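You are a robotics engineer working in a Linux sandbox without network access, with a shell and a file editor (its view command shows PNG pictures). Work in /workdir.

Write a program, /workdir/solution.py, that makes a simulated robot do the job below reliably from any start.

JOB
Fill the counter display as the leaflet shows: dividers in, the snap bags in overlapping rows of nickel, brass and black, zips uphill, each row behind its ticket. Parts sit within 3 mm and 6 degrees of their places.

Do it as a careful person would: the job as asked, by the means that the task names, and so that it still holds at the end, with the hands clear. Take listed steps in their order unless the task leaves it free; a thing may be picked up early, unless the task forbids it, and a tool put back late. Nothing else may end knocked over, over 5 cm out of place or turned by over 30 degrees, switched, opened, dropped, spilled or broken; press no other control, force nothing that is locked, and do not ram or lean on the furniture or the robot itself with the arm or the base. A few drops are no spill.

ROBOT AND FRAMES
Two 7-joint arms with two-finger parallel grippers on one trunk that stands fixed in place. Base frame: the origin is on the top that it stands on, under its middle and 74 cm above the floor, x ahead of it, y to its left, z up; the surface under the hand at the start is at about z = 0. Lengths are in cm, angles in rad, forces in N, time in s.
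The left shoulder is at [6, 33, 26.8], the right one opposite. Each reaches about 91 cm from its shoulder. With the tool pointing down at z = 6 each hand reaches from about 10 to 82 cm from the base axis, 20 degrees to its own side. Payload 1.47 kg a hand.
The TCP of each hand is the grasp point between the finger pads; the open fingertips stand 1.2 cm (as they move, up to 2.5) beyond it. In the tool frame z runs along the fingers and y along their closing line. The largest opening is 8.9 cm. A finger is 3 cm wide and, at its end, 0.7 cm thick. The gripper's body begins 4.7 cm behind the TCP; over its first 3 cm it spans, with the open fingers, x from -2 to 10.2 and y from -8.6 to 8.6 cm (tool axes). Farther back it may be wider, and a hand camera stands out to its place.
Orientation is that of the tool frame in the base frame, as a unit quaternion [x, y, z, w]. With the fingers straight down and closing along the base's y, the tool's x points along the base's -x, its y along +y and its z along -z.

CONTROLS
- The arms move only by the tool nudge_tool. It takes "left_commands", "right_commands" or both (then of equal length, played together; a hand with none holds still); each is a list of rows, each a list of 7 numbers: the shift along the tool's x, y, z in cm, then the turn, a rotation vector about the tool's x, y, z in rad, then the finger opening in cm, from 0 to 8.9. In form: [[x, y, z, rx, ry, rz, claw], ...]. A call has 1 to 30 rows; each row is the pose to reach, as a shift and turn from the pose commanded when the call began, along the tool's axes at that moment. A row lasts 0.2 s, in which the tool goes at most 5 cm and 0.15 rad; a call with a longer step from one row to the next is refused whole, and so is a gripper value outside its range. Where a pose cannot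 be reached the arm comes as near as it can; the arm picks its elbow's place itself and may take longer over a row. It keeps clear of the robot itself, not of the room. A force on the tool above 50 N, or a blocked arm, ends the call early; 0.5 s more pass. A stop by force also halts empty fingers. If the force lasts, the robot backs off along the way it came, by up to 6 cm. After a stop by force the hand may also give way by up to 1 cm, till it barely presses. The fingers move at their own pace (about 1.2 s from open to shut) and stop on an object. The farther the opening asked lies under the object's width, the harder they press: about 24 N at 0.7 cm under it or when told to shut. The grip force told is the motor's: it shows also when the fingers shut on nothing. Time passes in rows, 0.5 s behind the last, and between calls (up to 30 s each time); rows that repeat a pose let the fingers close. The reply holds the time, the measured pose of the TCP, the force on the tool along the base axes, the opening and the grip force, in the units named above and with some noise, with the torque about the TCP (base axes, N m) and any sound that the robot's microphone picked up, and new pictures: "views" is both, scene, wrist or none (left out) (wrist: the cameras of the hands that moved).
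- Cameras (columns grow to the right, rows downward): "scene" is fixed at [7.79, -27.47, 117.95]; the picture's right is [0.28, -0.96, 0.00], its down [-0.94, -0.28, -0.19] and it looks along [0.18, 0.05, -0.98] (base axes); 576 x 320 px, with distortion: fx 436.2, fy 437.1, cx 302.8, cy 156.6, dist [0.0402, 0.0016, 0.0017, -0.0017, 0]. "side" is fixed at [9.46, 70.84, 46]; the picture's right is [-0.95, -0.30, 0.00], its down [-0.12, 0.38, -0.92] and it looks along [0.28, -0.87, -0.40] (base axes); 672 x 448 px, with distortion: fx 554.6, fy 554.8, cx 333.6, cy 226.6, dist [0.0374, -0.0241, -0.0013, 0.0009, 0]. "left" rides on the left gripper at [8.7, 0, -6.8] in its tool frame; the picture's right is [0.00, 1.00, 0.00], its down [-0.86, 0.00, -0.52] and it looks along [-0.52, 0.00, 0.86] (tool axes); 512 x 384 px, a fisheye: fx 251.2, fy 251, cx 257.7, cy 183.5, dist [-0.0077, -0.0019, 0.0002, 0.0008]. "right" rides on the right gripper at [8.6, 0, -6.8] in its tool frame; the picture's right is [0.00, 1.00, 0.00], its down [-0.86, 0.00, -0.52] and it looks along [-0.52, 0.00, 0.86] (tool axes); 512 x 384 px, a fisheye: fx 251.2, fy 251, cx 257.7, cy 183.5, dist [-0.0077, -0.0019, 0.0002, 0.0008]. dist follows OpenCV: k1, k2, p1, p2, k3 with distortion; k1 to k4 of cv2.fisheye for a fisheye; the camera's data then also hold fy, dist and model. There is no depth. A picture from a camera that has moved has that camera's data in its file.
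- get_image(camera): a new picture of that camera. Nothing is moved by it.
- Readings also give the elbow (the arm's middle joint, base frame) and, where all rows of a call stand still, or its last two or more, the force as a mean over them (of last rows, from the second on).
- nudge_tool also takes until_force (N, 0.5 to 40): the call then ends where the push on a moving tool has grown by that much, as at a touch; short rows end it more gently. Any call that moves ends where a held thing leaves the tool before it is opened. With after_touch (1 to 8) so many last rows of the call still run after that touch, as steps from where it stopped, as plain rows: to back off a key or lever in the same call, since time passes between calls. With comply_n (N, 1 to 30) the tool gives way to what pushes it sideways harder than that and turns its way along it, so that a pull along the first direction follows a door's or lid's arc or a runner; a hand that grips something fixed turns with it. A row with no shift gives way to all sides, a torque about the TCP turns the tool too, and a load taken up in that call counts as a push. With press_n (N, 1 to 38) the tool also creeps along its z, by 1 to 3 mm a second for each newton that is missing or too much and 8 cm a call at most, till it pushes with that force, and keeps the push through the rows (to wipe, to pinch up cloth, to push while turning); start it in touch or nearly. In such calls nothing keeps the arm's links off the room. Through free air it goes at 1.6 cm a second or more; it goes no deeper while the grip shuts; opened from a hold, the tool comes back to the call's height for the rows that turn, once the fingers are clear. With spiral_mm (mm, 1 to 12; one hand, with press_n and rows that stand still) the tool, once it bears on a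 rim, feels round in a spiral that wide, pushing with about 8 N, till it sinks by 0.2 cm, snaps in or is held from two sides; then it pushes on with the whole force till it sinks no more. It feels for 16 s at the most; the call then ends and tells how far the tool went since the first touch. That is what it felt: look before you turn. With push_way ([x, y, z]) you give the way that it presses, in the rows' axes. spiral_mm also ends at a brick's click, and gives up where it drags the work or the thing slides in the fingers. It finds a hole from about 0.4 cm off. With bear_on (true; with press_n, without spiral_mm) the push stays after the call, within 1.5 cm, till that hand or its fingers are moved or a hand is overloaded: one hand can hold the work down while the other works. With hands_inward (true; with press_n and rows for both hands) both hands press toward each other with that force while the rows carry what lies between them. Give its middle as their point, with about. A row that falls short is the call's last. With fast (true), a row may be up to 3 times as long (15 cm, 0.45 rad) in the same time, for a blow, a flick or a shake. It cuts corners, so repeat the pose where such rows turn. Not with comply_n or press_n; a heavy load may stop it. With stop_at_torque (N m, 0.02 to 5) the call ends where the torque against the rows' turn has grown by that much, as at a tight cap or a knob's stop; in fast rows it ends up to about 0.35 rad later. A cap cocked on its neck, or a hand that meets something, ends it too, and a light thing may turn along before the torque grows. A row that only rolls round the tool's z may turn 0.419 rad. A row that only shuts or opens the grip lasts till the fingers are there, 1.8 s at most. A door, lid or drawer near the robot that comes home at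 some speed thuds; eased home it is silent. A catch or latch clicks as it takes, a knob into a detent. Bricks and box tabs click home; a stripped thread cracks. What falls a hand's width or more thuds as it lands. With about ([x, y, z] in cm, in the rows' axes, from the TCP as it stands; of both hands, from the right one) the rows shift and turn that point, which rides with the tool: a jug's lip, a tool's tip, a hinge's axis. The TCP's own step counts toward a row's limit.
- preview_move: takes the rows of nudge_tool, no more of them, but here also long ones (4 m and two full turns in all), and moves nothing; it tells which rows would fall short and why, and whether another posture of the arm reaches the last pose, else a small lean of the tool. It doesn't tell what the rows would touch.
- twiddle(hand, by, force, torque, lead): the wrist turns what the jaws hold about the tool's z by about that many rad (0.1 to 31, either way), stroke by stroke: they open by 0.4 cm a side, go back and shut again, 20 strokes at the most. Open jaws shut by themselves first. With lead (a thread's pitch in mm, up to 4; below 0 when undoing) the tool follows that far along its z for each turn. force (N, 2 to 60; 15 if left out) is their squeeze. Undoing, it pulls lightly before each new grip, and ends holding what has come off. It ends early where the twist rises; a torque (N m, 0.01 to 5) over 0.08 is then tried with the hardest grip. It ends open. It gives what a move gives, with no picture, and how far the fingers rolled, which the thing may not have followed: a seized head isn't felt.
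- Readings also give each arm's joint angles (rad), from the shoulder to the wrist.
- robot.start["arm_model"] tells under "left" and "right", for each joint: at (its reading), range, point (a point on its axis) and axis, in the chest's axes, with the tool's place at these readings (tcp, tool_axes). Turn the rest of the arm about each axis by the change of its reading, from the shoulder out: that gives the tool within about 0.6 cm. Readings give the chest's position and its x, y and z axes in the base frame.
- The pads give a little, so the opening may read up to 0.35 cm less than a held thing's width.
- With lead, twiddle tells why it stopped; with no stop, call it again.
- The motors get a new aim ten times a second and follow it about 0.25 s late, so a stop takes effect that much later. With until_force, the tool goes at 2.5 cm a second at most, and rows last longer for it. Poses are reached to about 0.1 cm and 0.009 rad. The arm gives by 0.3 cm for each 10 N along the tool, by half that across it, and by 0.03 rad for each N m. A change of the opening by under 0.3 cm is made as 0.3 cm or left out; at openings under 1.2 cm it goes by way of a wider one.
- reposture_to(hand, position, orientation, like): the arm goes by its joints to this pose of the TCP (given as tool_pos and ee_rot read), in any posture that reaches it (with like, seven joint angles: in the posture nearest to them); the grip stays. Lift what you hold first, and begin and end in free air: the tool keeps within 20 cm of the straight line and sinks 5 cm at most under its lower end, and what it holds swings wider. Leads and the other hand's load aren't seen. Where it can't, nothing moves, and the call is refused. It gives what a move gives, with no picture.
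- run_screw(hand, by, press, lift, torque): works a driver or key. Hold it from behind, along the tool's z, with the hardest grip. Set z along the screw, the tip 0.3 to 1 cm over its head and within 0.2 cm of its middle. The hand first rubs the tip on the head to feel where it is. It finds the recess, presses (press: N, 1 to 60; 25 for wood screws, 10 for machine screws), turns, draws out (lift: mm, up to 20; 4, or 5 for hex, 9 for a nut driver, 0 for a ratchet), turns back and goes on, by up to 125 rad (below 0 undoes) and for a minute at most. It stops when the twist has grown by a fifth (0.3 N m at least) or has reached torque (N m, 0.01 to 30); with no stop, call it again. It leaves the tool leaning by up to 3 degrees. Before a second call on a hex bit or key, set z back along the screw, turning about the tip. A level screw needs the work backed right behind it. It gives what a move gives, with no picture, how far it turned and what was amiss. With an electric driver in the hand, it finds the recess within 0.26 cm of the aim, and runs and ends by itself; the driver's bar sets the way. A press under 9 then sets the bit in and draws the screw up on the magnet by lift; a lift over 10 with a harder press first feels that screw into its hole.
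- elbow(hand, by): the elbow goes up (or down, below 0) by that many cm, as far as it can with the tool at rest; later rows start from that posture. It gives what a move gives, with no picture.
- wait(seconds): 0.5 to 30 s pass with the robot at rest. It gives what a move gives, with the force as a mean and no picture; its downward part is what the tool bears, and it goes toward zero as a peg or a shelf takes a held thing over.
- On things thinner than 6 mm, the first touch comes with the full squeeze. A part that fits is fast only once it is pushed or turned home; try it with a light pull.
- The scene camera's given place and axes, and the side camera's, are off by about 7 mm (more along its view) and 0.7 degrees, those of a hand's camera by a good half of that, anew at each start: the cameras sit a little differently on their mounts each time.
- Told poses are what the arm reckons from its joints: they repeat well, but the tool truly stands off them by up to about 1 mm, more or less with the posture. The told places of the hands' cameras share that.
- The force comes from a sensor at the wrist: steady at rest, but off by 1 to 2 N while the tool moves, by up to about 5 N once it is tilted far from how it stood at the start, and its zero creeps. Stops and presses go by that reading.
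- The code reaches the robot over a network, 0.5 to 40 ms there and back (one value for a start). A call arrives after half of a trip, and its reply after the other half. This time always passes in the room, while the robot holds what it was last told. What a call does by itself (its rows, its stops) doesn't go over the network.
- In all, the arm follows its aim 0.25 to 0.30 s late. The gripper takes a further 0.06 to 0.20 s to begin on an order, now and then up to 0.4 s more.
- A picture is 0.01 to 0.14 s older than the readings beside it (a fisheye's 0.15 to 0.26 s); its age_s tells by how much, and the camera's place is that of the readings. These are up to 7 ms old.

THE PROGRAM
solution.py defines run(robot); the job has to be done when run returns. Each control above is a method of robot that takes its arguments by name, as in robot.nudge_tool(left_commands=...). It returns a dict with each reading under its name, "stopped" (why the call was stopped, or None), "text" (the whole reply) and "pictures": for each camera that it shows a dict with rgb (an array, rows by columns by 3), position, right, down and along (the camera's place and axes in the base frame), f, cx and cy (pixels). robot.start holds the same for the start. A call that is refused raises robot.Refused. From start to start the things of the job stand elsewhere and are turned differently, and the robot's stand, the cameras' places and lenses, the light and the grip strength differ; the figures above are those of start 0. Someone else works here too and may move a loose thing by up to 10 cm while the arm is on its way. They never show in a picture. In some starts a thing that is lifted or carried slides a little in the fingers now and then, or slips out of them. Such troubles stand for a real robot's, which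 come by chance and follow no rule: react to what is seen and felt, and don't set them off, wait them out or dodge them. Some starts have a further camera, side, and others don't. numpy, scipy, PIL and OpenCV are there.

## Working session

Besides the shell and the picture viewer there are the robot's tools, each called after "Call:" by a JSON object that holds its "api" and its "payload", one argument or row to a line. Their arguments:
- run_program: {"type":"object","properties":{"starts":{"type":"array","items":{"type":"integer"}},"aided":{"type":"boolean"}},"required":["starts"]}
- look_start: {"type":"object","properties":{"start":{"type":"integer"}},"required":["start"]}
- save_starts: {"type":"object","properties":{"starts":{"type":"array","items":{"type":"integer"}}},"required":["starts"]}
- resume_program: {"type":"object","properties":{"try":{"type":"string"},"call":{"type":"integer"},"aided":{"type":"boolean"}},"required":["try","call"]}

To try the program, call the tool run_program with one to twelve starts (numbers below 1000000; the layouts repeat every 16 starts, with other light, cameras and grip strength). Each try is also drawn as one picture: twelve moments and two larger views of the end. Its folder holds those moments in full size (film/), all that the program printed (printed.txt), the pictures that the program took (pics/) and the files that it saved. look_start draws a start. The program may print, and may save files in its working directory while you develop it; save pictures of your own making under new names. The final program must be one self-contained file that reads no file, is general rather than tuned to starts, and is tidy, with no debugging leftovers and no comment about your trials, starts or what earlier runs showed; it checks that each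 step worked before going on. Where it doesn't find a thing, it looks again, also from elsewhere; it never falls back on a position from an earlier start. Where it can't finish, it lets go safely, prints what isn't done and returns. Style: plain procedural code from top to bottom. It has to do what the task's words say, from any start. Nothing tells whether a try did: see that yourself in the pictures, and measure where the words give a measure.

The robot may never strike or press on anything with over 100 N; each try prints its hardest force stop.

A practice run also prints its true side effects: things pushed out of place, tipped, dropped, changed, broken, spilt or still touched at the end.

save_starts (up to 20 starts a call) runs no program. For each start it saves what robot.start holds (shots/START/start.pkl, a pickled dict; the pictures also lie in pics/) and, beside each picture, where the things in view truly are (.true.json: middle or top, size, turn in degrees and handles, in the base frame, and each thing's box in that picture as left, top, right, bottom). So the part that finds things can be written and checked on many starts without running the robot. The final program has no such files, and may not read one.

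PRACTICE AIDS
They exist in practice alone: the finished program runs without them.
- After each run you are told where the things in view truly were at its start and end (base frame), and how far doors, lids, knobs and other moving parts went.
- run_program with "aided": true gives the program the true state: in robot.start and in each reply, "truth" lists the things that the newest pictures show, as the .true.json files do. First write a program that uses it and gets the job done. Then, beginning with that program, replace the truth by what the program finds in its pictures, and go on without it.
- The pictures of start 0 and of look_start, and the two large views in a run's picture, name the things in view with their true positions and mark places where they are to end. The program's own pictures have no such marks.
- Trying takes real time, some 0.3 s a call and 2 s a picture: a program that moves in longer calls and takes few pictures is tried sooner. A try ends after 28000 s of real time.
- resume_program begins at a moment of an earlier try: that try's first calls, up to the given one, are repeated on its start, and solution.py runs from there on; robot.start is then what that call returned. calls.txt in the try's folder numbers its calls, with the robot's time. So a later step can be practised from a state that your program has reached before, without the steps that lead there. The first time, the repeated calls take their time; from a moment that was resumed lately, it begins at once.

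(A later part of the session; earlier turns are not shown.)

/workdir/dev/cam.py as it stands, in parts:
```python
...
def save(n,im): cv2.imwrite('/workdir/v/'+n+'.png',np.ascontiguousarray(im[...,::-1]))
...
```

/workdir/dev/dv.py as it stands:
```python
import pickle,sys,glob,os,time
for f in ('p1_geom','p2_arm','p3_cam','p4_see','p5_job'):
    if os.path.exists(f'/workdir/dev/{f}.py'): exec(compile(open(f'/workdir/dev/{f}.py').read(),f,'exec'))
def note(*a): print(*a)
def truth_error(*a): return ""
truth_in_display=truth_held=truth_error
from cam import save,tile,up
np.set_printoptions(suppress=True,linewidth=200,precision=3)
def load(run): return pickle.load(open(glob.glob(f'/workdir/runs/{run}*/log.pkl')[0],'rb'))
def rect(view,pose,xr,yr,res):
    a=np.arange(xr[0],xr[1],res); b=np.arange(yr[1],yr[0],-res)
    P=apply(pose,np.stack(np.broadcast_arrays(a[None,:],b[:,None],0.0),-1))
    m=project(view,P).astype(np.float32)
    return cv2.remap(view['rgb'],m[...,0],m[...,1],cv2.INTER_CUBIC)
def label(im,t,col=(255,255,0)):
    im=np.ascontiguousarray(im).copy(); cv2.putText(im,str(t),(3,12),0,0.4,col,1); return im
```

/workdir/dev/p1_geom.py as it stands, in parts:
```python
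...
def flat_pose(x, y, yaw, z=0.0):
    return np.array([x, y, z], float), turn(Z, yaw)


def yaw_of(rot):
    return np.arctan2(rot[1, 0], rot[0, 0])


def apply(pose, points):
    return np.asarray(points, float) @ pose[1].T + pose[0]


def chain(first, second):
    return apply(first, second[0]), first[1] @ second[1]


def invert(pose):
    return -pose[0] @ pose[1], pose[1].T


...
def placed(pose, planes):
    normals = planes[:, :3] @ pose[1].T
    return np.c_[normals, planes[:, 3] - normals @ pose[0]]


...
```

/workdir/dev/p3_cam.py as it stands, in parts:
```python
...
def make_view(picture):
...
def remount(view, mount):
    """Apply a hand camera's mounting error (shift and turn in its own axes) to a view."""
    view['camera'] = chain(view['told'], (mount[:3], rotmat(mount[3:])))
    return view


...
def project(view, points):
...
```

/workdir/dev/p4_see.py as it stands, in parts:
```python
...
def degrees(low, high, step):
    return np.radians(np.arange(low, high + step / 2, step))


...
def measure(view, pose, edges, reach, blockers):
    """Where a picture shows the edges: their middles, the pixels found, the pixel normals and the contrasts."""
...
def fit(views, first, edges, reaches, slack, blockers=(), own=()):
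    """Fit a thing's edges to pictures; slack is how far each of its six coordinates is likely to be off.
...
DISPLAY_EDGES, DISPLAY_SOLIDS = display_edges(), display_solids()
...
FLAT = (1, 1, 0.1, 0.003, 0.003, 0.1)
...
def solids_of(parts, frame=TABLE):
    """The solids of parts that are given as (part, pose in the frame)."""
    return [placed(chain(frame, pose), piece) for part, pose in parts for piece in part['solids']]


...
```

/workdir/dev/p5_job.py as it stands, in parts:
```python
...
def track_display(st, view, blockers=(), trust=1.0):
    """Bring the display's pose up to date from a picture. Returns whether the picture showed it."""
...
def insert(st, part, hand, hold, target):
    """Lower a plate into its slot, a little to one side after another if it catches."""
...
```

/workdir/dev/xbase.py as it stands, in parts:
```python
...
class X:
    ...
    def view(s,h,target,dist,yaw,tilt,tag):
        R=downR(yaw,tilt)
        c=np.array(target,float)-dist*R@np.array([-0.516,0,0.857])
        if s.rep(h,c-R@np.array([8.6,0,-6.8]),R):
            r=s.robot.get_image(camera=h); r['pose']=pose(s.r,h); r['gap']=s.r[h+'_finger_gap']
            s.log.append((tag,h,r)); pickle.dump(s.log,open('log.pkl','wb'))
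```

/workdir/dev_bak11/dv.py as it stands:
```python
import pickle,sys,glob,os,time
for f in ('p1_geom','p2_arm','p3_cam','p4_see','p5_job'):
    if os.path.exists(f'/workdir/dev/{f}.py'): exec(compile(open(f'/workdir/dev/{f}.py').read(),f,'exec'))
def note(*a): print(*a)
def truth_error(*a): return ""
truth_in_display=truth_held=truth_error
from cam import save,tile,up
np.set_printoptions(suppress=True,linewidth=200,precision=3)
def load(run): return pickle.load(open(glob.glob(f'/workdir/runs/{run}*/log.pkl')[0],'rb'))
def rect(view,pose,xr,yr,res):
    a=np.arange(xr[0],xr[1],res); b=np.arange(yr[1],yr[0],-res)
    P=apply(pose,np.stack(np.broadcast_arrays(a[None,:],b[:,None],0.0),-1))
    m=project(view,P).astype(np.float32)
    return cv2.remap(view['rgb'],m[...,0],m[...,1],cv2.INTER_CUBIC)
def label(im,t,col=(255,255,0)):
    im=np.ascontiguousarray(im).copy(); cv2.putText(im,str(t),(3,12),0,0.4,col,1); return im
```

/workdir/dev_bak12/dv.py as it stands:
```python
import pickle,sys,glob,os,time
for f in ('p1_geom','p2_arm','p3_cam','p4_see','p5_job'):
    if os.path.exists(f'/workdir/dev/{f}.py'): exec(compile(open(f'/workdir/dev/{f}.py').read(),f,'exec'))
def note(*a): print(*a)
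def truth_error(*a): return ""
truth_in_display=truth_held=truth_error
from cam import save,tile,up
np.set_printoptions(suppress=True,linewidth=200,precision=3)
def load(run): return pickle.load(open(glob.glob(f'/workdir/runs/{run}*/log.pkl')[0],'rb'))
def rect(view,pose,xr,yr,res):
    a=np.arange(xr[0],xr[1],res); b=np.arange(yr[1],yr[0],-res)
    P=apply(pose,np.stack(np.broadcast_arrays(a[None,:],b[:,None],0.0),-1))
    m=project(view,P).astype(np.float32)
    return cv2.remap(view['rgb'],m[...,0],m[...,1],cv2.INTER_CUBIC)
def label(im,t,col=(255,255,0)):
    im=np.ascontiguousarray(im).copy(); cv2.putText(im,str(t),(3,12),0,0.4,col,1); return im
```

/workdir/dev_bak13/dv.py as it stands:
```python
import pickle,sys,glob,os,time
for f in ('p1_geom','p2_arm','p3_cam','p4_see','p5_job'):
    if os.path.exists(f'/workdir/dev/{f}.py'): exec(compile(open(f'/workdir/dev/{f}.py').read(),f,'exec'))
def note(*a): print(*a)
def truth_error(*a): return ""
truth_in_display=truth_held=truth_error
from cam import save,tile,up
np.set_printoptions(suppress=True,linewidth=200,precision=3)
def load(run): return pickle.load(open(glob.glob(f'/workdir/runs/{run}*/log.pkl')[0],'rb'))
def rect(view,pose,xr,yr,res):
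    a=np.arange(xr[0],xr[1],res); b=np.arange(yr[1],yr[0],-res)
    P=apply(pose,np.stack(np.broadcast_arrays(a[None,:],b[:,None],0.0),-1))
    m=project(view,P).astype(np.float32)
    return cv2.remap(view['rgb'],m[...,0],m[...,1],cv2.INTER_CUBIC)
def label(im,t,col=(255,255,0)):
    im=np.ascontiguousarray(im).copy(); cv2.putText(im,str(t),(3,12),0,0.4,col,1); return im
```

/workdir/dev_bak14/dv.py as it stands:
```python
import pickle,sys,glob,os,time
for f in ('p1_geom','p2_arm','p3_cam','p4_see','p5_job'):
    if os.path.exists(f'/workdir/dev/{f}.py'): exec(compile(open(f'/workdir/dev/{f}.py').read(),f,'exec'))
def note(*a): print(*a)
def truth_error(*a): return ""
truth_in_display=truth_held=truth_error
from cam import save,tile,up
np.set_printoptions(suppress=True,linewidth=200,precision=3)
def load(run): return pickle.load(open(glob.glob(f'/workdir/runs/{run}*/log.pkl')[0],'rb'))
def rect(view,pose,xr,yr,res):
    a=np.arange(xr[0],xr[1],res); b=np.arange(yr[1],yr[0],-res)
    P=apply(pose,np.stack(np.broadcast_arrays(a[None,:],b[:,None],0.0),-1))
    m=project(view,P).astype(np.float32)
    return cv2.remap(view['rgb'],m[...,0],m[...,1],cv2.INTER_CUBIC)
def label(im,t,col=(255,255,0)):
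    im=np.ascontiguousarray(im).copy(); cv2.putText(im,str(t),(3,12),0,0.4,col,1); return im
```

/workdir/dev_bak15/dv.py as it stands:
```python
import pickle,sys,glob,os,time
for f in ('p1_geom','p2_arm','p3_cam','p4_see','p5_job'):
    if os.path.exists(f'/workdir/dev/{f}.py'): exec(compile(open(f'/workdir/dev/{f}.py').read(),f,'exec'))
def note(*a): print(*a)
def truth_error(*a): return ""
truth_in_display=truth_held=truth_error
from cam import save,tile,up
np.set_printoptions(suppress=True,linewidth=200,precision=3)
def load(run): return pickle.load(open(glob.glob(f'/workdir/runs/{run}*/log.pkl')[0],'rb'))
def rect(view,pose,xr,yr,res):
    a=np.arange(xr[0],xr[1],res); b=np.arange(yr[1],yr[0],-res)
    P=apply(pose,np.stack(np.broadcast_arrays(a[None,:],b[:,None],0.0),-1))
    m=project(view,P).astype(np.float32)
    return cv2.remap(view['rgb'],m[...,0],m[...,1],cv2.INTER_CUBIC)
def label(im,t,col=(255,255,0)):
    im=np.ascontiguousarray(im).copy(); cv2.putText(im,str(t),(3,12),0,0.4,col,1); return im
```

```bash
cd /workdir/dev; cat > rp.py <<'E'
from dv import *
import json
from PIL import Image
def pic(run,n,st,gap=0.2):
    f=glob.glob(f'/workdir/runs/{run}/pics/{n:03d}_*.png')[0]; hand=f.split('_')[-1][:-4]
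    p=json.load(open(f[:-3]+'json')); p['rgb']=np.array(Image.open(f).convert('RGB'))
    v=make_view(p); v.update(hand=hand,gap=gap,tool=chain(v['told'],invert(st['lens'][hand])))
    return remount(v,st['mount'][hand])
def draw(view,pose,st,s=3,box=None):
    im=cv2.resize(view['rgb'],None,fx=s,fy=s,interpolation=cv2.INTER_CUBIC)
    m,px,nrm,c=measure(view,pose,DISPLAY_EDGES,2,[*st['stand'],*(placed(pose,x) for x in DISPLAY_SOLIDS+solids_of(st['done']))])
    q=project(view,apply(pose,m))
    for a,b,n,k in zip(q,px,nrm,c):
        t=n[::-1]*[-1,1]; col=(255,0,0) if k<=0.025 else (0,255,0) if abs((a-b)@n)<1 else (255,255,0)
        cv2.line(im,tuple(((a-2*t+.5)*s).astype(int)),tuple(((a+2*t+.5)*s).astype(int)),col,1)
    return im if box is None else im[box[1]*s:box[3]*s,box[0]*s:box[2]*s]
E
cat > /tmp/r1.py <<'E'
import sys; sys.path.insert(0,'/workdir/dev')
from rp import *
st=pickle.load(open('/workdir/runs/052_start209/st.pkl','rb')); st['done']=st['done'][:13]
T=flat_pose(35.6,-19.7,np.radians(19.3))
ims=[]
for n in (664,678,703,706,715,724):
    v=pic('051_start209',n,st); print(n,'tool in display',apply(invert(T),v['tool'][0]),v['tool'][1][:,2])
    st['display']=T; track_display(st,v)
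    if n in (703,706): ims.append(draw(v,st['display'],st,3,(0,0,300,230)))
save('a',np.hstack(ims))
E
python /tmp/r1.py
```

```text
664 tool in display [ -7.905 -11.283   8.828] [-0.231 -0.081 -0.97 ]
  display 1.00 [ 35.362 -19.689   0.057] 18.66
678 tool in display [-14.619 -34.986  18.213] [ 0.001  0.003 -1.   ]
  display 0.96 [ 35.243 -19.251  -0.063] 18.41
703 tool in display [ -7.748 -11.225  12.269] [-0.229 -0.082 -0.97 ]
  display 1.00 [ 35.327 -19.665  -0.003] 18.77
706 tool in display [ -7.886 -11.165   8.657] [-0.229 -0.082 -0.97 ]
  display 1.00 [ 35.31  -19.659   0.038] 18.61
715 tool in display [ -7.644 -10.985   8.609] [-0.232 -0.084 -0.969]
  display 0.89 [ 35.318 -19.785  -0.008] 19.03
724 tool in display [ -8.057 -11.035   8.654] [-0.231 -0.081 -0.97 ]
  display 0.85 [ 35.47  -19.796   0.073] 18.85
```

View /workdir/v/a.png

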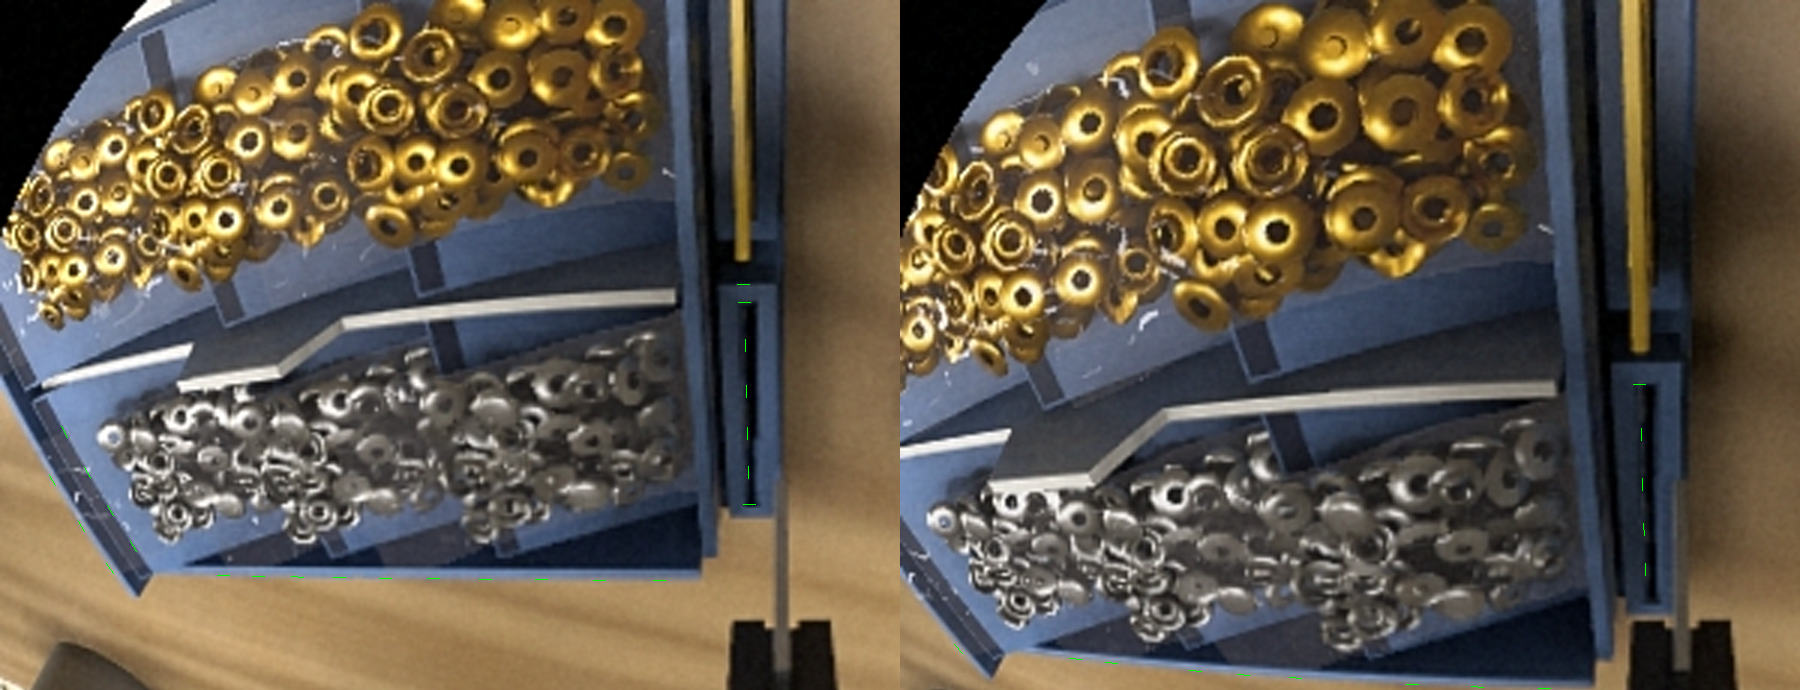

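```bash
cd /workdir/dev; cat > /tmp/r1.py <<'E'
import sys; sys.path.insert(0,'/workdir/dev')
from rp import *
st=pickle.load(open('/workdir/runs/052_start209/st.pkl','rb')); done=st['done']
T=flat_pose(35.6,-19.7,np.radians(19.3)); st['display']=flat_pose(35.7,-19.5,np.radians(19.5))
ns=sorted(int(f.split('/')[-1].split('_')[0]) for f in glob.glob('/workdir/runs/051_start209/pics/*_right.png'))
k=11
for n in [n for n in ns if n>420]:
    v=pic('051_start209',n,st); p=apply(invert(T),v['tool'][0])
    if abs(p[0])>12 or not -14<p[1]<-9: continue
    k=11 if abs(p[0])<3 and k==11 else 12 if p[0]>4 else 13 if p[0]<-4 else k
    st['done']=done[:k]
    print(n,k,'tool',p,end=''); track_display(st,v)
E
python /tmp/r1.py
```

```text
433 11 tool [  0.088 -12.32   12.224]  display 0.94 [ 35.666 -19.667   0.021] 19.47
436 11 tool [  0.026 -12.257   8.713]  display 0.91 [ 35.73  -19.605   0.04 ] 19.07
453 11 tool [  0.08  -11.014  14.109]  display 0.85 [ 35.692 -19.73    0.016] 19.67
473 12 tool [  8.371 -12.213  12.165]  display 1.00 [ 35.576 -19.715   0.017] 19.6
476 12 tool [  8.281 -12.158   8.768]  display 1.00 [ 35.552 -19.821   0.096] 19.96
493 12 tool [  8.298 -10.949  14.126]  display 0.85 [ 35.347 -19.957   0.124] 18.75
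525 13 tool [ -7.729 -11.495  12.105]  display 1.00 [ 35.531 -19.887   0.121] 18.42
528 13 tool [ -7.748 -11.445   8.757]  display 1.00 [ 35.355 -19.641   0.068] 18.65
536 13 tool [ -7.597 -11.263   8.793]  display 1.00 [ 35.389 -19.741   0.057] 18.48
545 13 tool [ -7.928 -11.23    8.87 ]  display 1.00 [ 35.27  -19.723   0.001] 18.82
584 13 tool [ -7.757 -11.25   12.279]  display 0.96 [ 35.386 -19.691   0.007] 18.62
587 13 tool [ -7.883 -11.214   8.657]  display 1.00 [ 35.367 -19.732   0.065] 18.44
596 13 tool [ -7.441 -11.244   8.866]  display 1.00 [ 35.275 -19.708   0.021] 18.72
604 13 tool [ -7.943 -11.242   8.808]  display 1.00 [ 35.32  -19.707   0.038] 18.76
645 13 tool [ -7.702 -11.222  12.326]  display 1.00 [ 35.314 -19.65    0.008] 18.78
648 13 tool [ -7.887 -11.233   8.638]  display 1.00 [ 35.389 -19.754   0.061] 18.4
656 13 tool [ -7.537 -11.236   8.862]  display 1.00 [ 35.348 -19.741   0.047] 18.51
664 13 tool [ -7.905 -11.283   8.828]  display 1.00 [ 35.361 -19.691   0.056] 18.66
703 13 tool [ -7.748 -11.225  12.269]  display 1.00 [ 35.326 -19.664  -0.004] 18.76
706 13 tool [ -7.886 -11.165   8.657]  display 1.00 [ 35.308 -19.659   0.037] 18.61
715 13 tool [ -7.644 -10.985   8.609]  display 0.89 [ 35.317 -19.786  -0.009] 19.04
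724 13 tool [ -8.057 -11.035   8.654]  display 0.85 [ 35.469 -19.796   0.073] 18.85
739 13 tool [ -9.507 -10.179  14.337]  display 0.93 [ 35.52  -19.795   0.06 ] 19.33
```

```bash
cd /workdir/dev; cat > /tmp/r2.py <<'E'
import sys; sys.path.insert(0,'/workdir/dev')
from rp import *
st=pickle.load(open('/workdir/runs/052_start209/st.pkl','rb')); done=st['done']
T=flat_pose(35.4,-19.7,np.radians(18.8))
ims=[]
for n,k,gap in ((493,12,0.0),(525,13,.2),(528,13,.2),(706,13,.2)):
    v=pic('051_start209',n,st,gap); st['done']=done[:k]
    for dy in (-0.8,-0.4,0,0.4,0.8,1.2):
        g=chain(T,(dy*Y,np.eye(3))); out=[]
        for reaches in ((3,2),(7,4,2)):
            pose,share,count=fit([v],g,DISPLAY_EDGES,reaches,FLAT,st['stand'],DISPLAY_SOLIDS+solids_of(st['done']))
            d=chain(invert(T),pose); out.append('%s %.1f share %.2f n %d'%(d[0].round(2),np.degrees(yaw_of(d[1])),share,count))
        print(n,dy,' | '.join(out))
        if n in (493,528) and dy==0.8: ims.append(draw(v,pose,st,2))
save('a',np.hstack(ims))
E
python /tmp/r2.py
```

```text
493 -0.8 [ 0.  -0.8  0. ] 0.0 share 0.00 n 0 | [-0.14 -0.23  0.12] -0.0 share 0.86 n 30
493 -0.4 [-0.13 -0.23  0.12] -0.1 share 0.86 n 30 | [-0.14 -0.23  0.13] -0.0 share 0.86 n 30
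493 0 [-0.19 -0.12  0.03] 0.1 share 0.89 n 31 | [-0.14 -0.23  0.12] -0.0 share 0.86 n 30
493 0.4 [-0.24  0.05 -0.08] 0.2 share 0.84 n 26 | [-0.43  0.58 -0.46] 0.5 share 0.90 n 28
493 0.8 [0.24 0.71 0.14] 0.1 share 0.47 n 15 | [-0.43  0.58 -0.46] 0.5 share 0.90 n 28
493 1.2 [ 0.    0.91 -0.  ] 0.1 share 0.39 n 12 | [-0.96  0.64 -0.5 ] 0.6 share 0.94 n 29
525 -0.8 [-0.16 -0.86 -0.09] 0.3 share 0.61 n 19 | [ 0.54 -0.93  0.49] -0.2 share 0.68 n 19
525 -0.4 [-0.07  0.12 -0.01] -0.0 share 1.00 n 23 | [-0.07  0.12 -0.01] -0.0 share 1.00 n 23
525 0 [-0.07  0.12 -0.01] -0.0 share 1.00 n 23 | [-0.07  0.12 -0.01] -0.0 share 1.00 n 23
525 0.4 [-0.05  0.1   0.01] 0.0 share 0.78 n 18 | [-0.49  0.95 -0.36] 0.2 share 0.92 n 22
525 0.8 [-0.11  0.91 -0.04] 0.2 share 0.73 n 16 | [-0.49  0.95 -0.36] 0.2 share 0.92 n 22
525 1.2 [-0.06  1.22  0.  ] 0.1 share 0.59 n 13 | [-0.49  0.95 -0.36] 0.2 share 0.92 n 22
528 -0.8 [-0.4  -0.91 -0.15] 0.1 share 0.65 n 13 | [-0.08 -0.93  0.04] -0.1 share 0.58 n 11
528 -0.4 [ 0.1  -0.26  0.15] -0.3 share 0.93 n 13 | [-0.03  0.07  0.07] -0.1 share 1.00 n 14
528 0 [-0.02  0.07  0.07] -0.2 share 1.00 n 14 | [-0.02  0.07  0.07] -0.1 share 1.00 n 14
528 0.4 [-0.26  0.57 -0.07] 0.0 share 0.93 n 13 | [-0.02  0.07  0.07] -0.1 share 1.00 n 14
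528 0.8 [-0.39  0.91 -0.15] 0.1 share 0.93 n 13 | [-0.4   0.91 -0.15] 0.1 share 0.93 n 13
528 1.2 [-0.17  0.41 -0.02] 0.0 share 0.64 n 9 | [-0.4   0.91 -0.15] 0.1 share 0.93 n 13
706 -0.8 [-0.35 -0.91 -0.15] 0.3 share 0.55 n 11 | [-0.06 -0.92  0.04] 0.1 share 0.50 n 9
706 -0.4 [ 0.13 -0.2   0.16] 0.1 share 0.80 n 16 | [-0.01 -0.15  0.07] -0.6 share 0.60 n 12
706 0 [-0.07  0.07  0.04] -0.2 share 1.00 n 14 | [-0.07  0.07  0.04] -0.2 share 1.00 n 14
706 0.4 [-0.24  0.58 -0.07] 0.1 share 0.93 n 13 | [-0.07  0.07  0.04] -0.2 share 1.00 n 14
706 0.8 [-0.37  0.9  -0.16] 0.2 share 0.93 n 13 | [-0.38  0.9  -0.16] 0.2 share 0.93 n 13
706 1.2 [-0.12  1.2   0.  ] 0.2 share 0.54 n 7 | [-0.37  0.9  -0.16] 0.2 share 0.93 n 13
```

View /workdir/v/a.png

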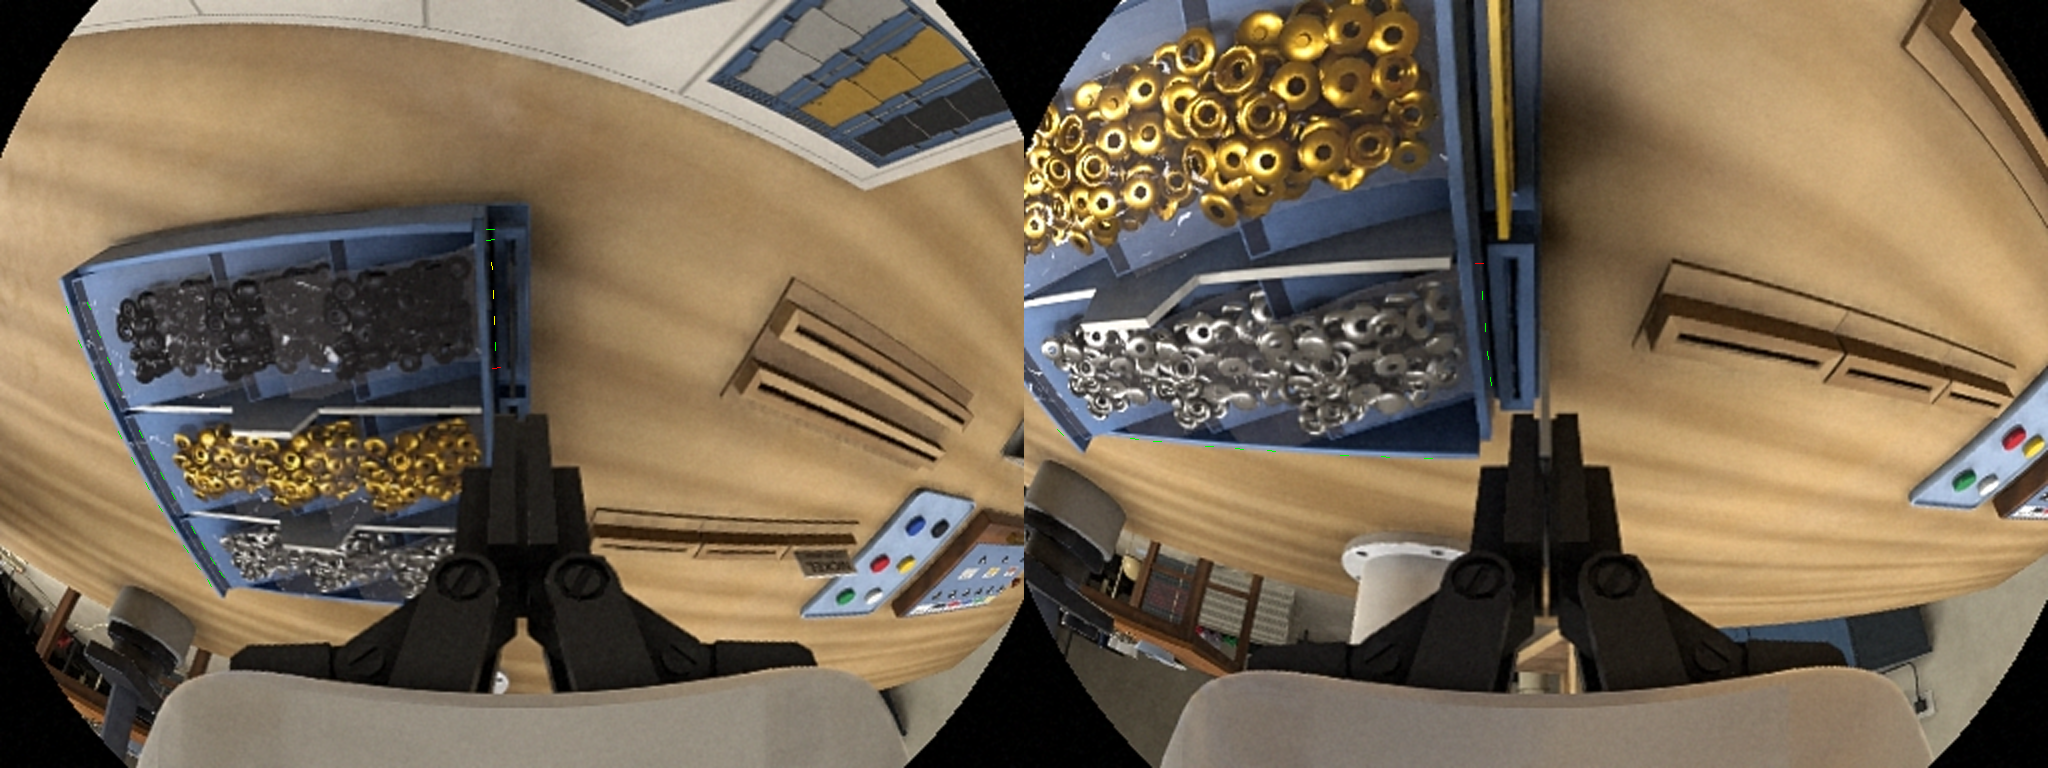

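```bash
cd /workdir/dev; sed -n 35,54p dbg.py; sed -n '/^def edge(/,/^def /p' p4_see.py; sed -n '/^def layers/,/^def /p' p*.py; nproc; ls ../runs/04[3-5]_start*/log.pkl | wc -l; python - <<'E'
from dv import *
L=load('044_start190'); print(len(L), L[-2].keys())
E
```

```text
def watch(st):
    TR['st'] = st; robot = st['robot']; TR['t0'] = time.time()
    def wrapm(name):
        f = getattr(robot, name)
        def g(**k):
            try: r = f(**k)
            except robot.Refused as e:
                note('REFUSED', name, str(e)[:60], joints_now(st, k['hand']) if 'hand' in k else '', np.array(k.get('like', [])), np.array(k.get('position', []))); raise
            if r.get('stopped') and 'as was asked' not in r['stopped']: note('STOP', name, r['stopped'][:200])
            for l in r.get('text', '').split('\n'):
                if ('short' in l and name != 'preview_move') or 'sound' in l.lower() or 'hear' in l.lower(): note('TEXT', l[:200])
            if name == 'get_image' and 'truth' in r: TR['last'] = r['truth']
            return r
        setattr(robot, name, g)
    for n in ('nudge_tool', 'reposture_to', 'get_image', 'wait', 'preview_move'): wrapm(n)
_snap = snap
def snap(st, hand):
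    v = _snap(st, hand)
    LOG.append(dict(view={k: x for k, x in v.items()}, truth=TR['last'], told_tool=pose_now(st, hand), t=st['now']['time_s'], joints=joints_now(st, hand), display=st.get('display')))
    return v
def edge(a, b, across, layer, pieces, band=0.0, seen_from=(0, 0, 0)):
    """A straight edge that is brighter toward across or, with band, a dark (below 0: bright) stripe that half wide."""
    ends = np.linspace(a, b, pieces + 1)
    return np.array([[*ends[i], *ends[i + 1], *across, *seen_from, layer, band] for i in range(pieces)], float)


def measure(view, pose, edges, reach, blockers):
def layers(view):
    """The picture's colours, judged against the wood (its warmest common tint), so that the light drops out."""
    if 'layers' not in view:
        rgb = cv2.GaussianBlur(view['rgb'].astype(np.float32), (0, 0), 0.6)
        tint = np.log((rgb[..., 2] + 6) / (rgb[..., 0] + 6))
        lit = (open_pixels(view) > 0) & (rgb.sum(2) > 120) & (rgb.max(2) < 250)
        counts, bins = np.histogram(tint[lit], 160, (-1.5, 0.1))
        counts = ndimage.gaussian_filter1d(counts.astype(float), 3)
        tint -= bins[np.argmax((counts >= ndimage.maximum_filter1d(counts, 21)) & (counts >= 0.18 * counts.max()))]
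        table = rgb[lit & (np.abs(tint) < 0.06)]
        wood = np.median(table, axis=0) if len(table) > 200 else np.array([155.0, 124.0, 84.0])
        haze = rgb[..., 2] / wood[2] - rgb[..., 0] / wood[0]
        grey = ramp(tint, 0.15, 0.35) * ramp(tint, 0.85, 0.7)
        yellow = ndimage.grey_closing(ramp(haze, -0.02, -0.12) * ramp(tint, -0.05, -0.25), 5)
        glare = cv2.GaussianBlur((view['rgb'][..., 0] / wood[0]) ** 2.2, (0, 0), 0.6)
        light = 0.7 * np.sqrt(rgb.sum(2) / wood.sum())
        blue, wooden = ramp(tint, 0.8, 0.95), ramp(np.abs(tint), 0.3, 0.17)
        dark = np.maximum(ndimage.grey_closing(ramp(light, 0.58, 0.3) * ramp(tint, -0.2, -0.06), 5) * (1 - blue),
                          grey * ramp(ndimage.grey_opening(light, 5), 0.7, 0.55))
        busy = ndimage.grey_closing(ndimage.gaussian_gradient_magnitude(np.log(light + 0.02), 1.0), 9)
        view['layers'] = np.array([light, 0.5 * haze, 0.4 * tint, 0.3 * glare, blue, yellow, grey, wooden,
                                   ramp(haze, 0.1, 0.5) * grey, dark, wooden * ramp(busy, 0.018, 0.01)], np.float32)
    return view['layers']


def values_at(view, layer, points):
2
32
74 dict_keys(['view', 'truth', 'told_tool', 't', 'joints', 'display'])
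```

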